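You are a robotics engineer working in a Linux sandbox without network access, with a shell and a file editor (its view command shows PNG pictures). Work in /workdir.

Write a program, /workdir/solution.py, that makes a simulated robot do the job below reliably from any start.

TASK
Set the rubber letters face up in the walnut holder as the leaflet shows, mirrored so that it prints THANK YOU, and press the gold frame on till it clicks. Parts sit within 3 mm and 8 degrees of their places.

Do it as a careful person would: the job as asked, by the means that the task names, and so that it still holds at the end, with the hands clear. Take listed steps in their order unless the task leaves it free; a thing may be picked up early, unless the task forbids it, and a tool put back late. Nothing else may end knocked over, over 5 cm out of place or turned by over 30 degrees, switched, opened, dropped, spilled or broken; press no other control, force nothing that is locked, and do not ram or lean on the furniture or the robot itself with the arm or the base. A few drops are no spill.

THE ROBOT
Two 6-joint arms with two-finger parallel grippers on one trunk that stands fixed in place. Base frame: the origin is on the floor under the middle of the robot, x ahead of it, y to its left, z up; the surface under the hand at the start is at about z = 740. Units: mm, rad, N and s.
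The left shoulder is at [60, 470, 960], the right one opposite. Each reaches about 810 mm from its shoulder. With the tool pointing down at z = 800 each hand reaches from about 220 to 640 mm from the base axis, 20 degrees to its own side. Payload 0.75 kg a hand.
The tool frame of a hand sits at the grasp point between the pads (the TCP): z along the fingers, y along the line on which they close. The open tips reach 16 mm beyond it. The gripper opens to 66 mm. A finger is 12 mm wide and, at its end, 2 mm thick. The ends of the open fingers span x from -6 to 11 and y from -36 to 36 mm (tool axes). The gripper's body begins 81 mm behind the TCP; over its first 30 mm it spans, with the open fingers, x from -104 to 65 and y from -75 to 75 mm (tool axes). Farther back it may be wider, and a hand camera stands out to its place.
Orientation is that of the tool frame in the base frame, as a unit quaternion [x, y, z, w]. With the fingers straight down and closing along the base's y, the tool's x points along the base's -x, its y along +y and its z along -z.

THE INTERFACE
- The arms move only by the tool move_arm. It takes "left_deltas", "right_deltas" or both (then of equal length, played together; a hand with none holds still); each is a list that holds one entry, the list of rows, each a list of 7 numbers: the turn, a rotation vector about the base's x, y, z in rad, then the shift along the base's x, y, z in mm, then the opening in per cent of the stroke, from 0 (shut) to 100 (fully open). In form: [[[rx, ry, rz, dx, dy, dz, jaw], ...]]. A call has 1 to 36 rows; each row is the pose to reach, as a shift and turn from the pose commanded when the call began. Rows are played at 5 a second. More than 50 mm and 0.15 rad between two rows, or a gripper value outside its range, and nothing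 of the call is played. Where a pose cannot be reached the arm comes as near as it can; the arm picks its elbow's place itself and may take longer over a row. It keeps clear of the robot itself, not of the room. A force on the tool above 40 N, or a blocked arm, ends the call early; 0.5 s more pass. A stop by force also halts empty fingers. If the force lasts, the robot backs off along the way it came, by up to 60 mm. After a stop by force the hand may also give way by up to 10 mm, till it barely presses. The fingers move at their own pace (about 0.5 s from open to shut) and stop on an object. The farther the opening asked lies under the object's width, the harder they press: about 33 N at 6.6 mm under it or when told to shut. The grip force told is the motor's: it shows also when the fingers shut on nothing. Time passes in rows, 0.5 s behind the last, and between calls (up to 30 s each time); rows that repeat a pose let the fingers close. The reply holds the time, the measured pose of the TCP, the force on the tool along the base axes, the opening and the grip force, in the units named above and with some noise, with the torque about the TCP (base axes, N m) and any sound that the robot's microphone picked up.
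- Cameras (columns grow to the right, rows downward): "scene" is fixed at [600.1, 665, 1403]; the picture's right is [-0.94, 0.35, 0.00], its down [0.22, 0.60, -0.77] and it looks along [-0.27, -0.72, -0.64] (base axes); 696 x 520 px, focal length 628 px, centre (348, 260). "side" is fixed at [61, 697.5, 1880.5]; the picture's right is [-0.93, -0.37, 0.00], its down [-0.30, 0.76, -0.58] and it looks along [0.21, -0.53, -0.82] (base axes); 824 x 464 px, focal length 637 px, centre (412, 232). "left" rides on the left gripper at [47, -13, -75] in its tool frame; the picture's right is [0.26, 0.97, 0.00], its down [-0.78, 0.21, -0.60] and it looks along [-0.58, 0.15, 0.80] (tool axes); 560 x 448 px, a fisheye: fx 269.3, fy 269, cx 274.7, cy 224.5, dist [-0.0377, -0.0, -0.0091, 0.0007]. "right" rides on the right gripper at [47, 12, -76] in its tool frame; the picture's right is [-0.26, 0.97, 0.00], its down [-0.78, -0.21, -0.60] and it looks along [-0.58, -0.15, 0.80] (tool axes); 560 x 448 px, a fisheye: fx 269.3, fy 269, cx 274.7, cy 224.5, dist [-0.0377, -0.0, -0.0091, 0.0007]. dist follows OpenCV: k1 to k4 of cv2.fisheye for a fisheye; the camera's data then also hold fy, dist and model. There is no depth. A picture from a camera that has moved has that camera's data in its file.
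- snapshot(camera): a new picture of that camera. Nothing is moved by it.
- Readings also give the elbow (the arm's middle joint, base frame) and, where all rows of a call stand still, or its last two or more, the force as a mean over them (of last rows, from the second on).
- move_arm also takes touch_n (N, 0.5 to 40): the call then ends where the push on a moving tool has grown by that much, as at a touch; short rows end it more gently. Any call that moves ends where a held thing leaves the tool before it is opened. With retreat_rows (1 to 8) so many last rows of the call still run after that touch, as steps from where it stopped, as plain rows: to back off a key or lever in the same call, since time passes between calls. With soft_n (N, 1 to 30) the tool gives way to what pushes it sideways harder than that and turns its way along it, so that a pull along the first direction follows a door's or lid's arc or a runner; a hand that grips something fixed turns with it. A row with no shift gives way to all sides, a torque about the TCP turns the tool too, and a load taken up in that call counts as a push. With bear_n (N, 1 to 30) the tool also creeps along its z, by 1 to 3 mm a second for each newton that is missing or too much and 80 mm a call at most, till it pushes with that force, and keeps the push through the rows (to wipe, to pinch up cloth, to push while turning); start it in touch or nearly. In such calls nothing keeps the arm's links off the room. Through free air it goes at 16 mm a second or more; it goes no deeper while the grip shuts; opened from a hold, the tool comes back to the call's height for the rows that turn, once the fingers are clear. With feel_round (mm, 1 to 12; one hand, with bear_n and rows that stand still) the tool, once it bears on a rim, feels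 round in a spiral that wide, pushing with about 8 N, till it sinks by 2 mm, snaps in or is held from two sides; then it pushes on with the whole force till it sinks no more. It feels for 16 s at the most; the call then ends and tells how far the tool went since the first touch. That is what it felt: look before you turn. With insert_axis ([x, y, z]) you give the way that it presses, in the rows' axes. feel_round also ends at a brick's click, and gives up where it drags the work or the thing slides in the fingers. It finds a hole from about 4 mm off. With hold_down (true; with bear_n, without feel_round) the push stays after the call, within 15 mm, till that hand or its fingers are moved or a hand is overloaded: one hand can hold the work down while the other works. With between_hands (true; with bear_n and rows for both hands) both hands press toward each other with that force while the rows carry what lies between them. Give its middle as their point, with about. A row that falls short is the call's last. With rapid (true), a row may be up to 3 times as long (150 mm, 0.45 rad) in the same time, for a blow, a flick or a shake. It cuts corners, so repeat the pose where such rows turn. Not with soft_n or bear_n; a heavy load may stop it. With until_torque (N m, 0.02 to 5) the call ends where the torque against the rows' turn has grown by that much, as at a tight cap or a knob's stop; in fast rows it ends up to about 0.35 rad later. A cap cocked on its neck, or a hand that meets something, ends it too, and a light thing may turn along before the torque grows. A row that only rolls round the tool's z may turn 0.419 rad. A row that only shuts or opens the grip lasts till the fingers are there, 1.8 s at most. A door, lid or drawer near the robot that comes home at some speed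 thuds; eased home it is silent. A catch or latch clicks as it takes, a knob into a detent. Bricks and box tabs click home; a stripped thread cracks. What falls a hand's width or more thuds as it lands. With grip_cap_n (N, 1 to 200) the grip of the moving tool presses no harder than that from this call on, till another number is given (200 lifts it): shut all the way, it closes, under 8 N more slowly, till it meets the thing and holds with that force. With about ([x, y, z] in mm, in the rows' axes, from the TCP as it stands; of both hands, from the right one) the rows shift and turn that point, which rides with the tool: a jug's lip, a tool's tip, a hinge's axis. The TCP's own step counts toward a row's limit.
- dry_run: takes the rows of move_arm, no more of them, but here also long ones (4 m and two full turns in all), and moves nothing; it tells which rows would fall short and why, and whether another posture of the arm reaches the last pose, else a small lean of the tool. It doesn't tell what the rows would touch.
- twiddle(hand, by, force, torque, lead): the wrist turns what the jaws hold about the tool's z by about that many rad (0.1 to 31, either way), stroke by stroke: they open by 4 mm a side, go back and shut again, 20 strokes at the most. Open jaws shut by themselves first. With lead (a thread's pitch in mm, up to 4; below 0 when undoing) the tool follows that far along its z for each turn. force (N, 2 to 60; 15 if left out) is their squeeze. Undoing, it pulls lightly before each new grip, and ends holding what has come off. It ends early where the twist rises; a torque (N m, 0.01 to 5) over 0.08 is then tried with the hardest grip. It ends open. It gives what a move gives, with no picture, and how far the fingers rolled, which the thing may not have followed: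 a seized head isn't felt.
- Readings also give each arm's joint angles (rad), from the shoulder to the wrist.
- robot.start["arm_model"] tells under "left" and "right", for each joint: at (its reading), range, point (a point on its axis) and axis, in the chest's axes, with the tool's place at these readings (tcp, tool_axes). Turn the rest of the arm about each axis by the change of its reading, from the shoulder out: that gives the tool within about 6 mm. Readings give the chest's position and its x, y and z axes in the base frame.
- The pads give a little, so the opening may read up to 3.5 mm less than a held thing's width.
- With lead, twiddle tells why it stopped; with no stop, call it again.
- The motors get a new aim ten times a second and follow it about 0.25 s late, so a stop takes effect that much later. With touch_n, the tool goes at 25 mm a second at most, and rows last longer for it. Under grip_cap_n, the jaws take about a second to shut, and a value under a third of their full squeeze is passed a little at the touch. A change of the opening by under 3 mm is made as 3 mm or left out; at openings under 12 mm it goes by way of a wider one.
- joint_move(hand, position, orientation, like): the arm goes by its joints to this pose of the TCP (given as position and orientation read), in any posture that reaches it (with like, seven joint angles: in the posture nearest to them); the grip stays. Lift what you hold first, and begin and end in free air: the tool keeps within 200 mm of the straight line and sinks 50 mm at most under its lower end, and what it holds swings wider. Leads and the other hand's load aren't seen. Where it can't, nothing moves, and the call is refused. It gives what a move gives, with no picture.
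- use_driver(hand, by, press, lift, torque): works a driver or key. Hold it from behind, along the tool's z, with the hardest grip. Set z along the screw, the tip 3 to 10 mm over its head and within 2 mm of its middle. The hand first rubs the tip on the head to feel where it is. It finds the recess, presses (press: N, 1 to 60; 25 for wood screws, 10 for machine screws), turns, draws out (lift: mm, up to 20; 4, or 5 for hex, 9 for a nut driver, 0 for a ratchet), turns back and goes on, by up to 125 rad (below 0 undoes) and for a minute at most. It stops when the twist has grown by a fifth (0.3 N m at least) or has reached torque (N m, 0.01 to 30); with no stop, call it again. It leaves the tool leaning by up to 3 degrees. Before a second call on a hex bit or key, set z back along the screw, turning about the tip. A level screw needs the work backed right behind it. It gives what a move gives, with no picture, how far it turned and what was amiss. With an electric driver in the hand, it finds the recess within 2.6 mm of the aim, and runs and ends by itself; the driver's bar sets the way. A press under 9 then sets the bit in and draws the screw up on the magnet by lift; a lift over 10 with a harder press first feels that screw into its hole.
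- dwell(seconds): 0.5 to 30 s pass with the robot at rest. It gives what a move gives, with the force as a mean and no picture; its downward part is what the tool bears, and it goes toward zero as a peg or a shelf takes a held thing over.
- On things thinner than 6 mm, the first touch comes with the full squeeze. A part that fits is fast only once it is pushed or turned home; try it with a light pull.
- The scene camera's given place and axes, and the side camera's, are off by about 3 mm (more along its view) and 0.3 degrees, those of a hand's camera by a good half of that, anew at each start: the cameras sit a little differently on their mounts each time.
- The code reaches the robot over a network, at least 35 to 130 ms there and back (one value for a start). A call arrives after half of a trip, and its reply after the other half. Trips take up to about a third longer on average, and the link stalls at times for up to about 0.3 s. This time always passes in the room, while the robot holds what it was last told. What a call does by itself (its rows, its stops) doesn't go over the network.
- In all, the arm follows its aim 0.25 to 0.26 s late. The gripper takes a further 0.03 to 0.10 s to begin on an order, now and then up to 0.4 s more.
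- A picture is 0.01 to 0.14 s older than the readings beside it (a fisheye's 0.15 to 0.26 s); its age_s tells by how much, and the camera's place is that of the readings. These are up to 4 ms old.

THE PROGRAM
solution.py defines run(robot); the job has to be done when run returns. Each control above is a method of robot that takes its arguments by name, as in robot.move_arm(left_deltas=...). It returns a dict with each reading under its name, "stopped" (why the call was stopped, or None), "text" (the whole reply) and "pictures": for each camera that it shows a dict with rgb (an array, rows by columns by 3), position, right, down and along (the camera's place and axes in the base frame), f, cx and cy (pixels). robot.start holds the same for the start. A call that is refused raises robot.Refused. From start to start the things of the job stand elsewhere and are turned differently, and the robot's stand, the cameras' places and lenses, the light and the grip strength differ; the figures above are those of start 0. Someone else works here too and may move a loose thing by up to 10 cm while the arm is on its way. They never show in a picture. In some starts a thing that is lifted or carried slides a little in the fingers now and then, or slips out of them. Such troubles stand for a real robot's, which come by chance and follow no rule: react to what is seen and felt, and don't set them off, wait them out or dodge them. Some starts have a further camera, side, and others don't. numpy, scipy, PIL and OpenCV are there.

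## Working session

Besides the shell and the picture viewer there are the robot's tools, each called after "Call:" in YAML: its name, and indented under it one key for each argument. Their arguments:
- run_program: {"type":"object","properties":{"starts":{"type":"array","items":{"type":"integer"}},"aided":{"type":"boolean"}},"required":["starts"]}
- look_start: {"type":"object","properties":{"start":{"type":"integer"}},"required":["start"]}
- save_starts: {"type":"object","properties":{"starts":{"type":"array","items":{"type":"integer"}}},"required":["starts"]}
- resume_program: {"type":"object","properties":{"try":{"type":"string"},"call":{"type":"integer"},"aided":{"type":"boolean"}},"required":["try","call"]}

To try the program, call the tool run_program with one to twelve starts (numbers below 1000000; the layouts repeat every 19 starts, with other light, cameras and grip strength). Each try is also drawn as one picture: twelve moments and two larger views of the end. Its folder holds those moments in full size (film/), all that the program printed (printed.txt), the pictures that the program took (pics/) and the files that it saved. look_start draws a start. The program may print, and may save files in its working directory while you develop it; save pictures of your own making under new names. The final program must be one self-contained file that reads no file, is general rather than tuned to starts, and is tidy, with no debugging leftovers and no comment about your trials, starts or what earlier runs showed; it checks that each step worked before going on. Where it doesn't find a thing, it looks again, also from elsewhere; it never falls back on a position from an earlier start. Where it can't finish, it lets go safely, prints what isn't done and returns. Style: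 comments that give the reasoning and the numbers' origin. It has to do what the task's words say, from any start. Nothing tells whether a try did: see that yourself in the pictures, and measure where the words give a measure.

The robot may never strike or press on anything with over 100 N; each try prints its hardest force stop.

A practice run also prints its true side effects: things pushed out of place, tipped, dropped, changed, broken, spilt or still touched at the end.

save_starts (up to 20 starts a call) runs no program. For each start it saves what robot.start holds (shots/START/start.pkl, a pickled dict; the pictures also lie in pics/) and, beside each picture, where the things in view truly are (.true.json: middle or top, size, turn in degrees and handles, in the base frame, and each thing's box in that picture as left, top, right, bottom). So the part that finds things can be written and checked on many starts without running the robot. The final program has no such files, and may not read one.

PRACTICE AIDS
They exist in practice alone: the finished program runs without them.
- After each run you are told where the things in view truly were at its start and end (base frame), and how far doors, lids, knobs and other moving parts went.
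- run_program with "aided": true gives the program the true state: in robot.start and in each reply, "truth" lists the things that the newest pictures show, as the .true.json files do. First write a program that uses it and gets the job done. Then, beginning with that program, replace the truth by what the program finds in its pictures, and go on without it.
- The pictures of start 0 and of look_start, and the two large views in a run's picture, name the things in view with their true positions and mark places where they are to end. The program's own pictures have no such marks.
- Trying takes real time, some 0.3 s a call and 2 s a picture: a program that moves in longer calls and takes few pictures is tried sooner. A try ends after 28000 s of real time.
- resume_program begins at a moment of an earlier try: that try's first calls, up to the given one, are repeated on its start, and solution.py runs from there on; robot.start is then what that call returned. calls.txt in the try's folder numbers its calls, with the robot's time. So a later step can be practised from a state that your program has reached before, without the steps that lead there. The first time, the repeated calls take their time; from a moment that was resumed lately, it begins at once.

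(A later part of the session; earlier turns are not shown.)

```bash
cd /workdir/dev; cat src/p5_ground.py src/p8_scene.py src/p9_plan.py
```

```text
# ---------------------------------------------------------------- board and holder

BOARD_BOX = box([*-BOARD, 0], [*BOARD, BOARD_TOP])
HOLDER_BOX = box([*-HOLDER, BOARD_TOP], [*HOLDER, HOLDER_TOP])


def pocket_place(slot):
    """The middle of a pocket's mouth; slot 0 is at the robot's right."""
    return np.array([0, (slot - 4) * PITCH, HOLDER_TOP])


def rim(middle, half, kind, sense, gap, weight=1.):
    """A level rectangle's outline; sense is 1 where the feature is higher outside."""
    signs = np.array([[1, 1, 0], [-1, 1, 0], [-1, -1, 0], [1, -1, 0], [1, 1, 0]])
    corners = middle + signs * np.r_[half, 0]
    return np.concatenate([edge(a, b, sense * unit(a + b - 2 * middle), kind, gap, weight)
                           for a, b in zip(corners, corners[1:])])


@functools.lru_cache(None)
def pocket_rim(slot):
    """An empty pocket is darker than the walnut round it."""
    return rim(pocket_place(slot), POCKET, BRIGHT, 1, 4, 0.7)


def ground_outline(eye, seated=(), blockers=()):
    """Board, holder and the letters in it as seen from the eye. Shadows blur foot edges."""
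    outline = np.concatenate([
        box_outline([*-HOLDER, BOARD_TOP], [*HOLDER, HOLDER_TOP], eye, BRIGHT, 1, 4, 0.3, 0.5),
        box_outline([*-BOARD, 0], [*BOARD, BOARD_TOP], eye, WARM, -1, 8, 0.3),
        *(seated_face(slot) if slot in seated else pocket_rim(slot) for slot in range(9))])
    blockers = [(HOLDER_BOX[0], HOLDER_BOX[1] - 0.1), *blockers]
    return outline[~hidden(outline[:, POINT], eye, blockers)]


def find_board(picture):
    """The board's pose in the base frame; None if the picture does not show it."""
    view = View(picture, camera_pose(picture))
    tops = np.r_[rim(HOLDER_TOP * UP, HOLDER, BRIGHT, 1, 14, 2.),
                 rim(BOARD_TOP * UP, BOARD, WARM, -1, 24)]
    places = grid(np.arange(280, 580, 7.), np.arange(-240, 240, 7.), [TABLE_Z])
    fits = []
    for T in sweep([view], tops, places, np.arange(-24, 25, 3) * DEG, 3):
        fits.append(fit_outline(view, lambda T, eye: ground_outline(apply(inv(T), eye)),
                                T, T[:3, 3], np.diag([6, 6, 3, 0.006, 0.006, 0.03]) ** 2))
    fit = max(fits, key=lambda f: f.share * f.seen)
    if fit.share < 0.4:
        return None
    yaw = np.arctan2(fit.T[1, 0], fit.T[0, 0])
    return pose(rz(yaw), [*fit.T[:2, 3], TABLE_Z])


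def place_view(arm, view, seated, blockers):
    """Puts a hand's view right by the board and holder in it; tells if that worked."""
    def outline_at(T, eye):
        return ground_outline(apply(inv(T), eye), seated, blockers)

    start, pivot, cov = np.eye(4), arm.tool[:3, 3], arm.doubt()
    lost = np.trace(cov[:3, :3]) > 3 ** 2
    fit = refine([view], outline_at, start, start, pivot, cov)
    for attempt in range(6):
        if fit.share > 0.6 and (attempt > 2 or not lost):
            break
        other = fit_outline(view, outline_at, start, pivot, cov * (1 + attempt // 2))
        fit = max(fit, other, key=lambda f: f.share * f.seen)
    if fit.share < 0.45 or fit.seen < 15:
        return False
    view.T = inv(fit.T) @ view.T
    arm.learn(view.T @ inv(arm.mount), fit.info)
    return True


# ---------------------------------------------------------------- leaflet and frame

SHEET_POSE = pose(ry(SHEET_LEAN), [0, 0, 6])    # its lower edge stands 6 mm above the table


def leaflet_outline():
    corners = apply(SHEET_POSE, [[0, -SHEET[0], 0], [0, SHEET[0], 0], [0, *SHEET],
                                 [0, -SHEET[0], SHEET[1]], [0, -SHEET[0], 0]])
    middle = corners[:4].mean(0)
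    return np.concatenate([edge(a, b, unit(2 * middle - a - b), BRIGHT, 12)
                           for a, b in zip(corners, corners[1:])])


def find_leaflet(views):
    """The pose of the leaflet's lower edge, behind the board; None if it does not show."""
    outline = leaflet_outline()
    places = grid(np.arange(BOARD[0], 320, 7.), np.arange(-260, 260, 10.), [0.])
    cov = np.diag([8, 12, 2, 0.006, 0.006, 0.04]) ** 2
    fits = [refine(views, lambda T, eye: outline, T, T, T[:3, 3], cov, (8, 6, 4, 3, 2))
            for T in sweep(views, outline, places, np.arange(-21, 22, 3) * DEG, 4)]
    fit = max(fits, key=lambda f: f.share * f.seen)
    return fit.T if fit.share > 0.5 else None


def frame_boxes(T, grow=0.):
    """The frame's two rails and its two ends, each as a plate and a skirt."""
    (x, y), (u, v), top = FRAME + grow, WINDOW - grow, FRAME_HEIGHT + grow
    parts = (([u, -y, top - 3], [x, y, top]), ([x - 3, -y, -grow], [x, y, top]),
             ([-x, v, top - 3], [x, y, top]), ([-x, y - 3, -grow], [x, y, top]))
    return [box(low, high, side) for side in (T, T @ pose(rz(np.pi))) for low, high in parts]


def frame_outline(T, eye, blockers=()):
    """The frame's own origin lies under its middle, level with the skirt's lower edge."""
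    outline = np.r_[
        box_outline([*-FRAME, 0], [*FRAME, FRAME_HEIGHT], apply(inv(T), eye), ANY, 1, 4, 0.4, 0.7),
        rim(FRAME_HEIGHT * UP, WINDOW, ANY, 1, 4)]
    return outline[~hidden(apply(T, outline[:, POINT]), eye, blockers)]


def find_frame(views):
    """The best fit of the frame, lying flat on the board."""
    tops = np.r_[rim(FRAME_HEIGHT * UP, FRAME, GOLD, -1, 14),
                 rim(FRAME_HEIGHT * UP, WINDOW, GOLD, 1, 14)]
    places = grid(np.arange(-150, 180, 5.), np.arange(-200, 201, 8.), [BOARD_TOP])
    cov = np.diag([4, 6, 1, 0.006, 0.006, 0.04]) ** 2
    fits = [refine(views, frame_outline, T, T, T[:3, 3], cov, (6, 4, 3, 2))
            for T in sweep(views, tops, places, np.arange(-30, 31, 3) * DEG, 3)]
    return max(fits, key=lambda f: f.share * f.seen)
# ---------------------------------------------------------------- what is where

# The table, the cleats round the holder, and room for the heap of cloth at the right.
FIXTURES = [box([-400, -900, -50], [600, 900, 0]), BOARD_BOX, HOLDER_BOX,
            box([-31, -122, BOARD_TOP], [31, 122, 18]),
            box([-130, -600, 0], [170, -350, 40]), box([-110, -600, 0], [150, -395, 90])]
FRAME_SEAT = pose(p=[0, 0, 33])     # its 3 mm plate lies on the blocks' shoulders


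def in_place(T, letter):
    """Whether a block is in its pocket, with a margin to the task's 3 mm and 8 degrees."""
    home = seat(LETTERS.index(letter))
    if letter in EITHER_WAY and T[:3, 0] @ home[:3, 0] < 0:
        T = T @ HALF_TURN
    miss = step_between(home, T, apply(home, MIDDLE))
    return norm(miss[:3]) < 2.5 and norm(miss[3:]) < 5 * DEG


def frame_height(T):
    """How far the frame's highest corner is above its seat; infinite if it is not over it."""
    corners = apply(T, grid([-FRAME[0], FRAME[0]], [-FRAME[1], FRAME[1]], [0]))
    over = (np.abs(np.abs(corners[:, :2]) - FRAME) < 3).all() and T[2, 2] > 0
    return corners[:, 2].max() - FRAME_SEAT[2, 3] if over else np.inf


class Scene:
    """The things on the table, as last seen."""

    def __init__(self):
        self.leaflet = None
        self.frame = None
        self.seated = set()
        self.blocks = []
        self.doubtful = []          # pale spots that no block has explained

    def sheet(self):
        """The leaflet; until it has been seen, a wall as near as it could stand."""
        if self.leaflet is None:
            return box([0, -500, 0], [20, 500, SHEET[1]], shifted(SHEET_POSE, [140, 0, 0]))
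        return box([0, -SHEET[0], -6], [20, *SHEET], self.leaflet @ SHEET_POSE)

    def frame_box(self):
        return [] if self.frame is None else [box([*-FRAME, 0], [*FRAME, FRAME_HEIGHT], self.frame)]

    def grounds(self):
        return [BOARD_BOX, HOLDER_BOX] + self.frame_box()

    def things(self, without=None, grow=0.):
        """Boxes of all that stands on board and table, but for one block or the frame."""
        boxes = [self.sheet()]
        if self.frame is not None and self.frame is not without:
            boxes += frame_boxes(self.frame, grow)
        for slot in self.seated:
            boxes += block_boxes(seat(slot), min(grow, -0.1))
        for block in self.blocks:
            if block is not without:
                boxes += block_boxes(block.T, grow)
        return boxes

    def blockers(self, without=None):
        return [HOLDER_BOX] + self.things(without, 1.)

    def solids(self, without=None):
        return FIXTURES + self.things(without)

    def block(self, letter):
        return next((block for block in self.blocks if block.letter == letter), None)

    def is_seated(self, views, slot):
        """Whether the right letter sits in this pocket, the right way round and home;
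        None if no view shows the pocket."""
        T, letter = seat(slot), LETTERS[slot]
        top = apply(T, BLOCK_TOP * UP)
        views = sorted((view for view in views if view.sees(top + grid([-8, 8], [-8, 8], [0])).all()
                        and unit(view.eye - top)[2] > 0.5), key=lambda v: -sharpness(v, top))[:3]
        if not views:
            return None
        match, read, face = read_face(views, T, np.arange(4) * np.pi / 2, 2.5)
        if match < 0.75 or read != letter:
            return False
        if letter not in EITHER_WAY + ("H",) and face[:3, 0] @ T[:3, 0] < 0.5:
            return False
        others = [b for s in self.seated if s != slot for b in block_boxes(seat(s))]
        blockers = [HOLDER_BOX] + others + ([] if self.frame is None else frame_boxes(self.frame))
        fit = fit_block(views, T, letter, blockers, spread([1, 1, 3], 3))
        return fit.share > 0.4 and in_place(fit.T, letter)

    def check_seats(self, views):
        """Notes which letters are in; of a pocket that no view shows, nothing changes."""
        for slot in range(9):
            verdict = self.is_seated(views, slot)
            if verdict is not None:
                (self.seated.add if verdict else self.seated.discard)(slot)

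    def add(self, block):
        """Enters a block; another one with its letter or at its place was an older sight."""
        self.blocks = [other for other in self.blocks if norm(other.middle - block.middle) > 15
                       and (other.letter is None or other.letter != block.letter)]
        if block.letter and in_place(block.T, block.letter):
            self.seated.add(LETTERS.index(block.letter))
        else:
            self.blocks.append(block)

    def examine(self, views, point, count=3):
        """Enters the block that the views show near the point, if there is one."""
        grounds, blockers = self.grounds(), self.blockers()
        views = best_views(views, point, blockers, count)
        if not views:
            return None
        block = find_upright(views, point, grounds, blockers)
        if block is None:
            block, score = find_lying(views, point, grounds, blockers)
            if score < 0.88:
                return None
        self.add(block)
        return block

    def rebuild(self, views):
        """Finds everything anew in a set of views."""
        self.blocks, self.doubtful = [], []
        middle = sorted(views, key=lambda view: norm(view.eye[:2] - [85, 0]))[:4]
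        if self.leaflet is None:
            self.leaflet = find_leaflet(views[::2])
        self.frame = self.locate_frame(middle)
        self.check_seats(views)
        grounds, blockers = self.grounds(), self.blockers()
        for point, _ in pale_spots(views, grounds, blockers):
            near = best_views(views, point, blockers, 3)
            if near and self.is_open(point):
                block = find_upright(near, point, grounds, blockers)
                if block and self.block(block.letter) is None:
                    self.add(block)
        # The rest, with the upright blocks out of the picture.
        for point, _ in pale_spots(views, grounds, self.blockers())[:8]:
            if len(self.blocks) + len(self.seated) < 9 and self.is_open(point):
                if self.examine(views, point) is None:
                    self.doubtful.append(point)

    def is_open(self, point):
        """Whether there is room at the point for a block that is not yet known."""
        return distances(point[None], self.things())[0] > 7

    def locate_frame(self, views):
        """The frame's pose: where it was, on the holder, or else anywhere on the board."""
        starts = [shifted(FRAME_SEAT, UP * z) for z in (0, 6, 12)]
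        starts += [] if self.frame is None else [self.frame]
        fit = max((refine(views, frame_outline, T, T, T[:3, 3], spread(3, 2), (6, 4, 3, 2))
                   for T in starts), key=lambda f: f.share)
        if fit.share < 0.6:
            fit = max(fit, find_frame(views), key=lambda f: f.share)
        return fit.T if fit.share > 0.5 else None
# ---------------------------------------------------------------- planning

DOWN = np.diag([-1., 1, -1])        # the tool pointing straight down
TIPS = np.array([[-1, 0, 15.7], [10, 0, 15.7]])
HOVER = 28.                         # the hand looks from this far above a grip
MOST_TILT = 56 * DEG                # beyond it, the gripper's body meets the table


class Grip:
    """A way to hold a thing: the tool's pose in the thing's frame, and the width held.
    The fingers close along `across`, tilted about it from the thing's own downward."""

    def __init__(self, across, side, tilt, point, width):
        z, y = rot(np.multiply(across, tilt)) @ -UP, np.multiply(across, side)
        R = np.c_[np.cross(y, z), y, z]
        self.tool = pose(R, point - R @ PAD - 2 * z)    # the tips pass the point by 3.7 mm
        self.tilt, self.width = abs(tilt), width
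        self.opening = min(width + 14, STROKE)


def head_grip(side, tilt):
    """Only the head, across the holder, can be held while a block goes into its pocket.
    The tips stay 3.5 mm above the foot's shoulders, as the arm may land 3 mm low."""
    grip = Grip([0, 1, 0], side, tilt, np.zeros(3), 18.)
    grip.tool[2, 3] += FOOT[1, 2] + 3.5 - apply(grip.tool, TIPS)[:, 2].min()
    return grip


HEAD_GRIPS = [head_grip(side, tilt * DEG) for side in (1, -1) for tilt in range(-48, 49, 8)]
BLOCK_GRIPS = HEAD_GRIPS + [
    Grip(across, side, tilt * DEG, height * UP, width)
    for across, height, width in (([1, 0, 0], 14, 18.), ([0, 1, 0], 9, 24.))
    for side in (1, -1) for tilt in range(-180, 180, 9)]


# The frame is held across its skirt, and pressed by a fingertip on each of its rails.
FRAME_GRIPS = [Grip([1, 0, 0], side, tilt * DEG, np.array([0, y, 9.]), 2 * FRAME[0])
               for side in (1, -1) for tilt in range(-48, 49, 8) for y in range(-60, 61, 15)]
PRESS_OPENING = FRAME[0] + WINDOW[0] - 3


def press_pose(side, tilt):
    tool = Grip([1, 0, 0], side, tilt, np.zeros(3), 0).tool
    tips = apply(tool, TIPS)
    return FRAME_SEAT @ shifted(tool, FRAME_HEIGHT * UP - tips[tips[:, 2].argmin()])


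PRESS_POSES = [press_pose(side, tilt * DEG) for side in (1, -1) for tilt in range(-48, 49, 8)]


def back_way(tool):
    """The way up that is square to the fingers' closing line."""
    return unit(UP - tool[2, 1] * tool[:3, 1])


def effort(arm, tool, opening, solids, squeeze=0.):
    """How awkward a tool pose is for the arm; infinite if it cannot come down onto it."""
    tilt = np.arccos(np.clip(-tool[2, 2], -1, 1))
    above = shifted(tool, back_way(tool) * HOVER)
    if tilt > MOST_TILT or not (arm.reaches(tool, 0.05) and arm.reaches(above, 0.03)):
        return np.inf
    gap = clearance(tool, opening, solids) + squeeze
    if gap < 0 or clearance(above, opening, solids) + squeeze < 0:
        return np.inf
    q = arm.joints(tool)
    return ((tilt / 0.7) ** 2 + ramp(gap, 3, 0) + ramp(q[2], 0.9, 0.5) + ramp(q[4], 0.7, 0.3)
            + ramp(abs(q[5]), 2.5, 3) + ramp(abs(q[3]), 1, 1.5))


class Hop:
    """One pick and place: the arm, its grip, and the pose that the thing is to get."""

    def __init__(self, cost, arm, grip, target, final):
        self.cost, self.arm, self.grip, self.target, self.final = cost, arm, grip, target, final


def cheapest(hops):
    hop = min(hops, key=lambda hop: hop.cost, default=None)
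    return hop if hop and hop.cost < np.inf else None


class Planner:
    """Finds the next hop for a block. Chance has a small say in the costs, so that a
    hop that failed is not simply repeated."""

    def __init__(self, scene, arms, block, squeeze=0.):
        self.scene, self.arms, self.block, self.squeeze = scene, arms, block, squeeze
        self.solids = scene.solids(block)
        self.holds = sorted(self.ways_to_hold(block.T, BLOCK_GRIPS), key=lambda hold: hold[0])

    def effort(self, arm, T, grip):
        return effort(arm, T @ grip.tool, grip.opening, self.solids, self.squeeze)

    def ways_to_hold(self, T, grips):
        ways = [(self.effort(arm, T, grip) + 0.2 * RNG.random(), arm, grip)
                for arm in self.arms for grip in grips]
        return [way for way in ways if way[0] < np.inf]

    def seatings(self):
        """The ways in which the block can be held in its pocket; they count double."""
        T = seat(LETTERS.index(self.block.letter))
        return [Hop(2 * cost, arm, grip, target, True)
                for target in ([T, T @ HALF_TURN] if self.block.letter in EITHER_WAY else [T])
                for cost, arm, grip in self.ways_to_hold(target, HEAD_GRIPS)]

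    def direct(self, T):
        return cheapest(Hop(hop.cost + self.effort(hop.arm, T, hop.grip), hop.arm, hop.grip,
                            hop.target, True) for hop in self.seatings)

    def free_spots(self, count=6):
        """Free places on the board, best where both arms reach: midway between them."""
        middle = self.arms[0].base[1, 3]
        spots = grid([-92., -72, -56], np.arange(-240., 241, 20), [BOARD_TOP])
        room = distances(spots + 10 * UP, [HOLDER_BOX] + self.scene.things(self.block))
        cost = (np.abs(spots[:, 1] - middle) / 60 + (spots[:, 0] + 92) / 60
                + 2 * ramp(room, 45, 25) + 0.2 * RNG.random(len(spots)))
        chosen = []
        for i in np.argsort(cost):
            if room[i] > 25 and all(norm(spots[i] - spot) > 35 for _, spot in chosen):
                chosen.append((cost[i], spots[i]))
        return chosen[:count] + chosen[count::3]

    def via(self, tilts, onward):
        """The best hop to a free spot, to rest there with one of these tilts; `onward`
        tells what it costs to go on from such a pose. Let go with a lean of up to 18
        degrees, half of what would tip it over, a block rocks into its rest."""
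        best = None
        for spot_cost, spot in self.free_spots():
            for R in (rz(yaw * DEG) @ tilt for tilt in tilts for yaw in range(0, 360, 30)):
                options = [(cost + (lean / 14) ** 2 + (angle(-UP, leaning @ grip.tool[:3, 2]) / 0.7) ** 2,
                            cost + (lean / 14) ** 2, arm, grip, leaning)
                           for cost, arm, grip in self.holds if abs(R[2] @ grip.tool[:3, 1]) < 0.1
                           for lean in (0, -9, 9, -18, 18)
                           for leaning in [R @ rot(grip.tool[:3, 1] * lean * DEG)]]
                rest = None
                for least, cost, arm, grip, leaning in sorted(options, key=lambda o: o[0])[:40]:
                    if best and spot_cost + least + (rest or 0) > best.cost:
                        break
                    T = pose(leaning, set_down(leaning, spot[None], [BOARD_BOX])[0])
                    cost += self.effort(arm, T, grip)
                    if cost < np.inf:
                        if rest is None:
                            rest = onward(pose(R, set_down(R, spot[None], [BOARD_BOX])[0]))
                        best = cheapest([Hop(spot_cost + cost + rest, arm, grip, T, False),
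                                         *([best] if best else [])])
                        if rest == np.inf:
                            break
        return best

    def next_hop(self):
        """Into the pocket if that can be done; else onto a spot from which it can; else
        upright to where both arms reach; else onto its side, ready to be stood up; else
        out into the open as it is."""
        def to_pocket(T):
            hop = self.direct(T)
            return hop.cost if hop else np.inf

        def to_upright(T):
            return min((way[0] for way in self.ways_to_hold(
                T, [grip for grip in BLOCK_GRIPS if 35 * DEG < grip.tilt < 50 * DEG])), default=np.inf)

        hop = None
        if self.block.letter:
            hop = self.direct(self.block.T)
            if hop is None or hop.cost > 4:
                other = self.via(RESTING[:1], to_pocket)
                if other and (hop is None or other.cost + 2 < hop.cost):
                    hop = other
        sides = [turn(way * np.pi / 2) for turn in (rx, ry) for way in (1, -1)]
        return (hop or self.via(RESTING[:1], lambda T: 0) or self.via(sides, to_upright)
                or self.via([RESTING[1], *sides], lambda T: 0))


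def viewpoints(arm, point, distance, solids):
    """Tool poses whose camera has the point at this distance, just above the fingers
    in its picture, each with the direction in which it sees the point."""
    ray = arm.mount[:3, :3] @ [0, -np.sin(22 * DEG), np.cos(22 * DEG)]
    found = []
    for R in (rz(yaw * DEG) @ ry(tilt * DEG) @ DOWN
              for yaw in range(0, 360, 15) for tilt in (0, -14, -28)):
        tool = pose(R, point - R @ (ray * distance + arm.mount[:3, 3]))
        if arm.reaches(tool, 0.15) and clearance(tool, STROKE, solids) > 12:
            found.append((tool, R @ ray))
    return found
```

```bash
cd /workdir/dev; cat src/p2_fit.py src/p6_blocks.py
```

```text
# ---------------------------------------------------------------- pictures

# Edges are judged on the logarithm of the colour, so that the light cancels out.
# BRIGHT parts the walnut from what is round it, WARM (red over blue) the board from
# the table, GOLD (green over blue) the frame from the board. ANY takes a change of
# colour in either sense, for the pale blocks, which stand before all of these, and
# PALE the border of what has their colour: coarser, but not misled by grain or shadow.
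BRIGHT, WARM, GOLD, ANY, PALE = range(5)
FEATURES = np.array([[1 / 3, 1 / 3, 1 / 3], [1, 0, -1], [0, 1, -1]], np.float32)
CONTRAST = np.array([0.25, 0.25, 0.35, 0.10, 0.4], np.float32)    # that of a clear edge


def sample(image, uv):
    """Bilinear values of an image at any array of pixel places; zero outside it."""
    flat = uv.reshape(-1, 2).astype(np.float32)
    grid = np.r_[flat, np.zeros((1024 - len(flat) % 1024, 2), np.float32)]
    values = cv2.remap(image, grid.reshape(-1, 1024, 2), None, cv2.INTER_LINEAR)
    return values.reshape(len(grid), -1)[:len(flat)].reshape(uv.shape[:-1] + image.shape[2:])


def blur(image, sigma):
    return cv2.GaussianBlur(image, (0, 0), sigma)


def ramp(values, zero, one):
    return np.clip((values - zero) / (one - zero), 0, 1)


def slopes(image):
    return cv2.Sobel(image, -1, 1, 0) / 8, cv2.Sobel(image, -1, 0, 1) / 8


class Lens:
    """Maps between points in a camera's frame and its pixels."""

    def __init__(self, picture):
        self.f = np.array([picture["f"], picture.get("fy", picture["f"])])
        self.centre = np.array([picture["cx"], picture["cy"]])
        self.dist = picture.get("dist")
        self.size = np.array(picture["rgb"].shape[1::-1])

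    def stretch(self, theta):
        t, k = theta * theta, self.dist
        return 1 + t * (k[0] + t * (k[1] + t * (k[2] + t * k[3])))

    def pixels(self, X):
        if self.dist is None:
            return X[..., :2] / np.maximum(X[..., 2:], 1) * self.f + self.centre
        r = np.hypot(X[..., 0], X[..., 1]) + 1e-9
        theta = np.minimum(np.arctan2(r, X[..., 2]), 1.5)
        return X[..., :2] * (theta * self.stretch(theta) / r)[..., None] * self.f + self.centre

    def rays(self, uv):
        x = (np.asarray(uv, float) - self.centre) / self.f
        if self.dist is None:
            return unit(np.concatenate([x, np.ones_like(x[..., :1])], -1))
        r = theta = norm(x)
        for _ in range(8):
            theta = r / self.stretch(theta)
        return np.concatenate([unit(x) * np.sin(theta)[..., None], np.cos(theta)[..., None]], -1)

    def frame_mask(self):
        """The pixels that show the room: a fisheye's picture is a disc."""
        mask = np.zeros(self.size[::-1], np.float32)
        mask[3:-3, 3:-3] = 1
        if self.dist is not None:
            v, u = np.indices(mask.shape)
            mask[np.hypot(u - self.centre[0], v - self.centre[1]) > self.size[0] / 2 - 9] = 0
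        return mask


def camera_pose(picture):
    axes = np.array([picture["right"], picture["down"], picture["along"]]).T
    return pose(Rotation.from_matrix(axes).as_matrix(), picture["position"])


def beyond_board(points):
    return (np.abs(points[..., :2]) - BOARD).max(-1)


class View:
    """A picture, the pose T of its camera, and a mask of the pixels that count."""

    def __init__(self, picture, T):
        self.lens = Lens(picture)
        self.T = T
        self.rgb = picture["rgb"].astype(np.float32)
        self.log = np.log(self.rgb + 10)        # the 10 keeps the grain of black down
        self.mask = self.lens.frame_mask()
        self.placed = False         # whether the board in it has confirmed T
        self.fields = {}

    @property
    def eye(self):
        return self.T[:3, 3]

    def project(self, points):
        return self.lens.pixels((points - self.eye) @ self.T[:3, :3])

    def sees(self, points):
        return sample(self.mask, self.project(points)) > 0.99

    def on_plane(self, uv, z):
        rays = self.lens.rays(uv) @ self.T[:3, :3].T
        return self.eye + rays * ((z - self.eye[2]) / np.minimum(rays[..., 2], -1e-3))[..., None]

    def pale(self):
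        """How much each pixel has a block's colour. In red over blue, the blocks lie 0.2
        to 0.6 of the way from table to board; a glaring one outshines the table."""
        colour = blur(self.log, 0.8) @ np.float32([FEATURES[WARM], [1, -1, 0], FEATURES[BRIGHT]]).T
        points = grid(np.arange(-170, 140, 8.), np.arange(-310, 295, 8.), [BOARD_TOP / 2])
        points = points[self.sees(points)]
        values = sample(colour, self.project(points))
        board, table = (values[beyond_board(points) * side > 6] for side in (-1, 1))
        apart = np.array([0.58, 0.22, -0.2])    # board less table, if one is out of view
        board = np.median(board if len(board) > 12 else np.r_[board, table + apart], 0)
        table = np.median(table, 0) if len(table) > 12 else board - apart
        warm, red, bright = np.moveaxis(colour - table, -1, 0)
        warm, red = warm / max((board - table)[0], 0.2), red / max((board - table)[1], 0.1)
        # Well off the board the floor may show. It is as warm as a block, but redder.
        pixels = np.indices(self.lens.size // 8).T * 8 + 3.5
        floor = ramp(beyond_board(self.on_plane(pixels, 0)), 20, 30)
        floor = cv2.resize(floor, tuple(self.lens.size)) * ramp(red, 0.35, 0.55)
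        return np.float32(np.maximum(ramp(warm, 0.08, 0.17), ramp(bright, 0.1, 0.2))
                          * ramp(warm, 0.76, 0.6) * (1 - floor))

    def field(self, kind, sigma):
        """Edge vectors of one kind, about 1 long on a clear edge, spread over sigma
        pixels. For ANY the angle is doubled, so that the sense drops out."""
        if (kind, 0) not in self.fields:
            if kind == ANY:
                gx, gy = slopes(blur(self.log, 0.7))
                a, b = (gx * gx - gy * gy).mean(2), 2 * (gx * gy).mean(2)
                size = np.sqrt(np.hypot(a, b))
            else:
                a, b = slopes(blur(-self.pale if kind == PALE else self.log @ FEATURES[kind], 1.0))
                size = np.hypot(a, b)
            size = (size * 3.5 / CONTRAST[kind]) ** 2       # an edge is 3.5 pixels wide
            scale = size / (1 + size) * self.mask / (np.hypot(a, b) + 1e-9)
            self.fields[kind, 0] = np.dstack([a * scale, b * scale])
        if (kind, sigma) not in self.fields:
            spread_out = blur(self.fields[kind, 0], sigma)
            self.fields[kind, sigma] = spread_out * np.float32(np.hypot(1, sigma / 1.8))
        return self.fields[kind, sigma]


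# ---------------------------------------------------------------- fitting outlines

# An outline is an array with a row for each sample along a thing's edges: the point,
# the edge's direction, the side on which the feature is higher, its kind, a weight.
POINT, ALONG, SIDE, KIND, WEIGHT = slice(0, 3), slice(3, 6), slice(6, 9), 9, 10


def edge(a, b, side, kind, gap, weight=1., trim=1.2):
    """Samples about `gap` apart from a to b, kept `trim` away from the corners."""
    a, b = np.array(a, float), np.array(b, float)
    length = norm(b - a)
    count = max(1, round((length - 2 * trim) / gap))
    s = trim + (np.arange(count) + 0.5) / count * (length - 2 * trim)
    along = (b - a) / length
    return np.c_[a + s[:, None] * along, np.tile(np.r_[along, side, kind, weight], (count, 1))]


def box_outline(low, high, eye, kind, sense, gap, foot=1., crease=0.):
    """The silhouette of a box; sense is 1 where the feature is higher outside. Its
    foot edges, and the creases under its lit top, get weights of their own."""
    ends = np.array([low, high], float)
    rows = []
    for axis in range(3):
        i, j = (axis + 1) % 3, (axis + 2) % 3
        for a, b in ((0, 0), (0, 1), (1, 0), (1, 1)):
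            start, out = ends[0].copy(), np.zeros(3)
            start[i], start[j], out[i], out[j] = ends[a, i], ends[b, j], 2 * a - 1, 2 * b - 1
            end = start.copy()
            end[axis] = high[axis]
            facing = (eye - start) * out > 0
            if facing[i] != facing[j]:
                rows.append(edge(start, end, out * sense, kind, gap,
                                 foot if out[2] < 0 else 1.))
            elif facing[i] and crease and out[2] > 0:
                rows.append(edge(start, end, UP - out, BRIGHT, gap, crease))
    return np.concatenate(rows)


def linearise(view, outline, T, pivot):
    """Pixels, their normals, their derivatives by a step of T, and pixels per mm."""
    points = apply(T, outline[:, POINT])
    uv = view.project(points)
    J = np.stack([view.project(points + d * 0.01) - uv for d in np.eye(3)], -1) / 0.01
    along = np.einsum("nij,nj->ni", J, outline[:, ALONG] @ T[:3, :3].T)
    side = np.einsum("nij,nj->ni", J, outline[:, SIDE] @ T[:3, :3].T)
    normal = unit(np.c_[along[:, 1], -along[:, 0]])
    normal *= np.where((normal * side).sum(1) < 0, -1, 1)[:, None]
    return uv, normal, np.concatenate([J, np.cross((points - pivot)[:, None], J)], -1), norm(along)


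def response(view, uv, normal, kind, sigma):
    """How well the picture's edges agree with samples of one kind, from 0 to 1."""
    if kind == ANY:
        x, y = normal[..., 0], normal[..., 1]
        normal = np.stack([x * x - y * y, 2 * x * y], -1)
    return np.maximum((sample(view.field(kind, sigma), uv) * normal).sum(-1), 0)


def search(view, outline_at, start, pivot, cov, sigmas=(8, 5, 3, 2), count=600):
    """The pose near `start` whose outline best meets the picture's edges: random
    steps drawn from cov, the best of which are bred on ever sharper edges."""
    info = np.linalg.inv(cov)
    steps, T = np.zeros((1, 6)), start
    for level, sigma in enumerate(sigmas):
        outline = outline_at(T, view.eye)
        uv, normal, J, scale = linearise(view, outline, T, pivot)
        near = np.flatnonzero((np.abs(uv - view.lens.size / 2) < view.lens.size / 2 + 15).all(1))
        if len(near) < 8:
            return T
        near = RNG.permutation(near)[:300]
        outline, uv, normal, J = outline[near], uv[near], normal[near], J[near]
        weight = outline[:, WEIGHT] * np.minimum(scale[near], 1)
        here = step_between(start, T, pivot)
        across = np.einsum("ni,nij->nj", normal, J)
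        metric = across.T @ across / len(across)
        for turn, reach in enumerate((0.8, 0.8, 0.4)):
            if level == turn == 0:
                new = RNG.multivariate_normal(np.zeros(6), cov, 5 * count)
            else:
                jitter = np.linalg.inv(2 * info + metric / (sigma * reach) ** 2)
                new = (steps[RNG.integers(len(steps), size=count)]
                       + RNG.normal(size=(count, 6)) @ np.linalg.cholesky(jitter).T)
            steps = np.r_[steps, new]
            score = -0.5 * np.einsum("ni,ij,nj->n", steps, info, steps)
            for kind in np.unique(outline[:, KIND]).astype(int):
                i = outline[:, KIND] == kind
                shift = ((steps - here) @ J[i].reshape(-1, 6).T).reshape(len(steps), -1, 2)
                score += response(view, uv[i] + shift, normal[i], kind, sigma) @ weight[i]
            steps = steps[np.argsort(-score)[:20]]
        T = moved(start, steps[0], pivot)
    return T


def agreement(view, outline, R, places, sigma):
    """For each place, the weight of the outline, turned by R, that meets an edge there."""
    points = (outline[:, POINT] @ R.T) + places[:, None]
    uv = view.project(points)
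    along = view.project(points + outline[:, ALONG] @ R.T) - uv
    side = view.project(points + outline[:, SIDE] @ R.T) - uv
    normal = unit(along[..., ::-1] * [1, -1])
    normal *= np.sign((normal * side).sum(-1))[..., None]
    weight = outline[:, WEIGHT] * np.minimum(norm(along), 1)
    kinds = outline[:, KIND]
    return sum((response(view, uv[:, kinds == kind], normal[:, kinds == kind], int(kind), sigma)
                * weight[:, kinds == kind]).sum(1) for kind in np.unique(kinds))


def grid(*axes):
    return np.stack(np.meshgrid(*axes, indexing="ij"), -1).reshape(-1, len(axes))


def sweep(views, outline, places, yaws, sigma, count=4):
    """The level poses, of all these, at which an outline fits best: at most one for
    each yaw, the best first."""
    best = []
    for yaw in yaws:
        score = sum(agreement(view, outline, rz(yaw), places, sigma) for view in views)
        best.append((score.max(), pose(rz(yaw), places[score.argmax()])))
    return [T for _, T in sorted(best, key=lambda pair: -pair[0])[:count]]


def find_edges(view, uv, normal, kinds, reach):
    """Offset along each normal to the nearest fitting edge, and its clarity (0 to 1)."""
    t = np.arange(-reach - 1.5, reach + 1.6, 0.5)
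    along = np.c_[-normal[:, 1], normal[:, 0]]
    profile = sum(sample(view.rgb, (uv + s * along)[:, None] + t[:, None] * normal[:, None])
                  for s in (-1.2, 0, 1.2)) / 3
    log = np.log(profile + 10)
    change = log[:, 4:] - log[:, :-4]
    signed = np.einsum("ntc,nc->nt", change, FEATURES[np.minimum(kinds, GOLD)])
    signed = np.where((kinds == ANY)[:, None], norm(change) / 3 ** 0.5, signed)
    clarity = np.tanh(1.5 * signed / CONTRAST[kinds][:, None])
    # The blur mixes plain colours, not logarithms: the edge lies at their steepest.
    steep, t = norm(profile[:, 4:] - profile[:, :-4]), t[2:-2]
    peak = (steep[:, 1:-1] >= steep[:, :-2]) & (steep[:, 1:-1] > steep[:, 2:])
    merit = np.where(peak, (clarity * np.exp(-0.5 * (t / reach) ** 2))[:, 1:-1], -1)
    rows, best = np.arange(len(uv)), merit.argmax(1) + 1
    a, b, c = (steep[rows, best + k] for k in (-1, 0, 1))
    good = merit.max(1) > 0.15
    offset = np.where(good, t[best] + 0.25 * (a - c) / np.minimum(a - 2 * b + c, -1e-6), 0)
    good &= sample(view.mask, uv + normal * offset[:, None]) > 0.99
    return offset, np.where(good, clarity[rows, best], 0)


class Fit:
    """A fitted pose T; `info` is what the pictures tell about a step from it, `seen`
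    the weight of the outline in view and `share` the part of that found there."""

    def __init__(self, T, info, seen, share):
        self.T, self.info, self.seen, self.share = T, info, seen, share


def refine(views, outline_at, T, start, pivot, cov, reaches=(4, 3, 2, 2)):
    """Robust least squares from T on edges found to a fraction of a pixel, with a
    prior of covariance cov about `start`."""
    prior = np.linalg.inv(cov)
    for reach in reaches:
        parts = []
        for view in views:
            outline = outline_at(T, view.eye)
            outline = outline[view.sees(apply(T, outline[:, POINT]))]
            if len(outline):
                uv, normal, J, scale = linearise(view, outline, T, pivot)
                offset, clarity = find_edges(view, uv, normal, outline[:, KIND].astype(int), reach)
                parts.append(np.c_[np.einsum("ni,nij->nj", normal, J), offset, clarity,
                                   outline[:, WEIGHT] * np.minimum(scale, 1)])
        if not parts:
            return Fit(T, np.zeros((6, 6)), 0., 0.)
        rows = np.concatenate(parts)
        A, (offset, clarity, weight) = rows[:, :6], rows[:, 6:].T
        pull, step = prior @ step_between(start, T, pivot), np.zeros(6)
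        for _ in range(5):
            agree = clarity / (1 + ((offset - A @ step) / (0.4 * reach)) ** 2) ** 2
            weighted = A.T * (agree * weight)
            step = np.linalg.solve(weighted @ A + prior, weighted @ offset - pull)
        T = moved(T, step, pivot)
    return Fit(T, weighted @ A, weight.sum(), agree @ weight / (weight.sum() + 1e-9))


def fit_outline(view, outline_at, start, pivot, cov, sigmas=(8, 5, 3, 2), count=300):
    T = search(view, outline_at, start, pivot, cov, sigmas, count)
    return refine([view], outline_at, T, start, pivot, cov)
# ---------------------------------------------------------------- the letter blocks

# A block's frame lies under its foot, with z toward the rubber and y to the letter's top.
FOOT = np.array([[-9., -12, 0], [9, 12, 16]])
HEAD = np.array([[-8.9, -8.95, 16], [8.9, 8.95, 26.5]])
BLOCK_TOP = 28.                     # the letter stands 1.5 mm proud of the head
MIDDLE = np.array([0., 0, 14])
CORNERS = np.array([[x, y, z] for part in (FOOT, HEAD + [[0, 0, 0], [0, 0, 1.5]])
                    for x in part[:, 0] for y in part[:, 1] for z in part[:, 2]])
HALF_TURN = pose(rz(np.pi))


def arc(a, b, start, end, y=0.):
    t = np.linspace(start, end, 1 + abs(end - start) // 15) * DEG
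    return np.c_[a * np.cos(t), y + b * np.sin(t)].tolist()


def mirrored(half):
    return half + [[-x, y] for x, y in half[::-1]]


# The faces in the leaflet's order from right to left, traced from close pictures:
# polygons that run anticlockwise round the black.
GLYPHS = {
    "T": [mirrored([[1.5, -6.3], [1.5, 3.95], [5.45, 3.95], [5.45, 6.3]])],
    "H": [mirrored([[2.5, -0.8], [2.5, -6.3], [5.45, -6.3], [5.45, 6.3], [2.5, 6.3],
                    [2.5, 1.6]])],
    "A": [mirrored([[2.25, -3.1], [3.3, -6.3], [6.2, -6.3], [1.5, 6.3]]),
          [[0, 2.6], [1.3, -0.8], [-1.3, -0.8]]],
    "N": [[[-5.4, -6.3], [-2.3, -6.3], [2.75, 1.7], [2.75, -6.3], [5.4, -6.3], [5.4, 6.3],
           [2.3, 6.3], [-2.75, -1.7], [-2.75, 6.3], [-5.4, 6.3]]],
    "K": [[[5.35, -6.3], [5.35, 6.3], [2.5, 6.3], [2.5, 1.3], [-2.7, 6.3], [-6, 6.3],
           [-0.8, 0.8], [-6.4, -6.3], [-3.1, -6.3], [1.1, -1], [2.5, -2.2], [2.5, -6.3]]],
    "leaf": [[[-3.1, 6.3], [-5.1, 2.8], [-4.9, 1.4], [-6.6, -0.2], [-4.8, -2.8], [-4.5, -4.1],
              [-0.8, -4.9], [-0.4, -7.7], [0.6, -7.7], [0.6, -4.2], [1.5, -3.5], [4.6, -2.7],
              [6.4, 1.7], [4.7, 2.3], [4.6, 3.8], [3, 5.5], [0.7, 4.5], [-0.5, 5.6]]],
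    "Y": [mirrored([[1.5, -6.3], [1.5, -0.9], [5.8, 6.3], [2.7, 6.3], [0.1, 1.7]])],
    "O": [arc(6.5, 6.5, 0, 345), arc(3.45, 4.1, 345, 0)],
    "U": [arc(5.55, 5.2, 180, 360, -1.2) + [[5.55, 6.3], [2.75, 6.3]]
          + arc(2.75, 2.75, 360, 180, -1.2) + [[-2.75, 6.3], [-5.55, 6.3]]],
}
LETTERS = list(GLYPHS)
EITHER_WAY = ("N", "O")             # the same after a half turn


@functools.lru_cache(None)
def glyph_edges(letter):
    rows = []
    for polygon in GLYPHS[letter]:
        corners = np.c_[polygon, np.full(len(polygon), BLOCK_TOP)]
        for a, b in zip(corners, np.roll(corners, -1, 0)):
            if norm(b - a) > 1.2:
                out = np.cross(unit(b - a), UP)         # the tracing took in 0.12 mm of blur
                rows.append(edge(a - 0.12 * out, b - 0.12 * out, out, BRIGHT, 1.5, 0.7, 0.5))
    return np.concatenate(rows)


def body_edges():
    """Samples on all edges of a block, with the normals of the two faces that meet there."""
    profile = np.array([[12, 0], [12, 16], [8.95, 16], [8.95, 26.5]])
    profile = np.r_[profile, profile[::-1] * [-1, 1]]
    ring = [np.c_[np.full(8, x), profile] for x in (-8.95, 8.95)]
    after = np.roll(ring[0], -1, 0)
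    faces = np.cross(unit(after - ring[0]), [1, 0, 0])
    rows = []
    for k in range(8):
        parts = [(ring[0][k], ring[1][k], faces[k - 1])]
        parts += [(r[k], r[(k + 1) % 8], np.array([x, 0, 0])) for r, x in zip(ring, (-1, 1))]
        for a, b, face in parts:
            e = edge(a, b, face + faces[k], ANY, 2.5, trim=0.8)
            rows.append(np.c_[e, np.tile(np.r_[face, faces[k]], (len(e), 1))])
    return np.concatenate(rows)


BODY_EDGES = body_edges()


def block_boxes(T=None, grow=0.):
    return [box(FOOT[0] - grow, FOOT[1] + grow, T), box(HEAD[0] - grow, HEAD[1] + grow, T)]


def block_outline(T, eye, letter=None, blockers=()):
    """What the eye sees of a block with pose T. Creases count less than the silhouette;
    the raised letter shows its base on the eye's side and its top on the other."""
    own = apply(inv(T), eye)
    to_eye = own - BODY_EDGES[:, POINT]
    facing = sum((to_eye * BODY_EDGES[:, k:k + 3]).sum(1) > 0 for k in (11, 14))
    outline = BODY_EDGES[facing > 0, :11]
    outline[:, WEIGHT] = np.where(facing[facing > 0] == 1, 1, 0.3)
    outline = outline[~hidden(outline[:, POINT], own, block_boxes(grow=-0.15))]
    if letter and unit(own - BLOCK_TOP * UP)[2] > 0.35:
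        glyph = glyph_edges(letter).copy()
        glyph[glyph[:, SIDE] @ own > 0, 2] = HEAD[1, 2]
        outline = np.r_[outline, glyph]
    return outline[~hidden(apply(T, outline[:, POINT]), eye, blockers)]


def seat(slot):
    """A block's pose in its pocket: the letter's top points away from the robot."""
    return pose(rz(-np.pi / 2), pocket_place(slot) - POCKET_DEPTH * UP)


@functools.lru_cache(None)
def seated_face(slot):
    """The rim of a seated block's face; it has play, so it counts less than a pocket."""
    return rim(apply(seat(slot), HEAD[1, 2] * UP), HEAD[1, :2], ANY, 1, 4, 0.4)
```

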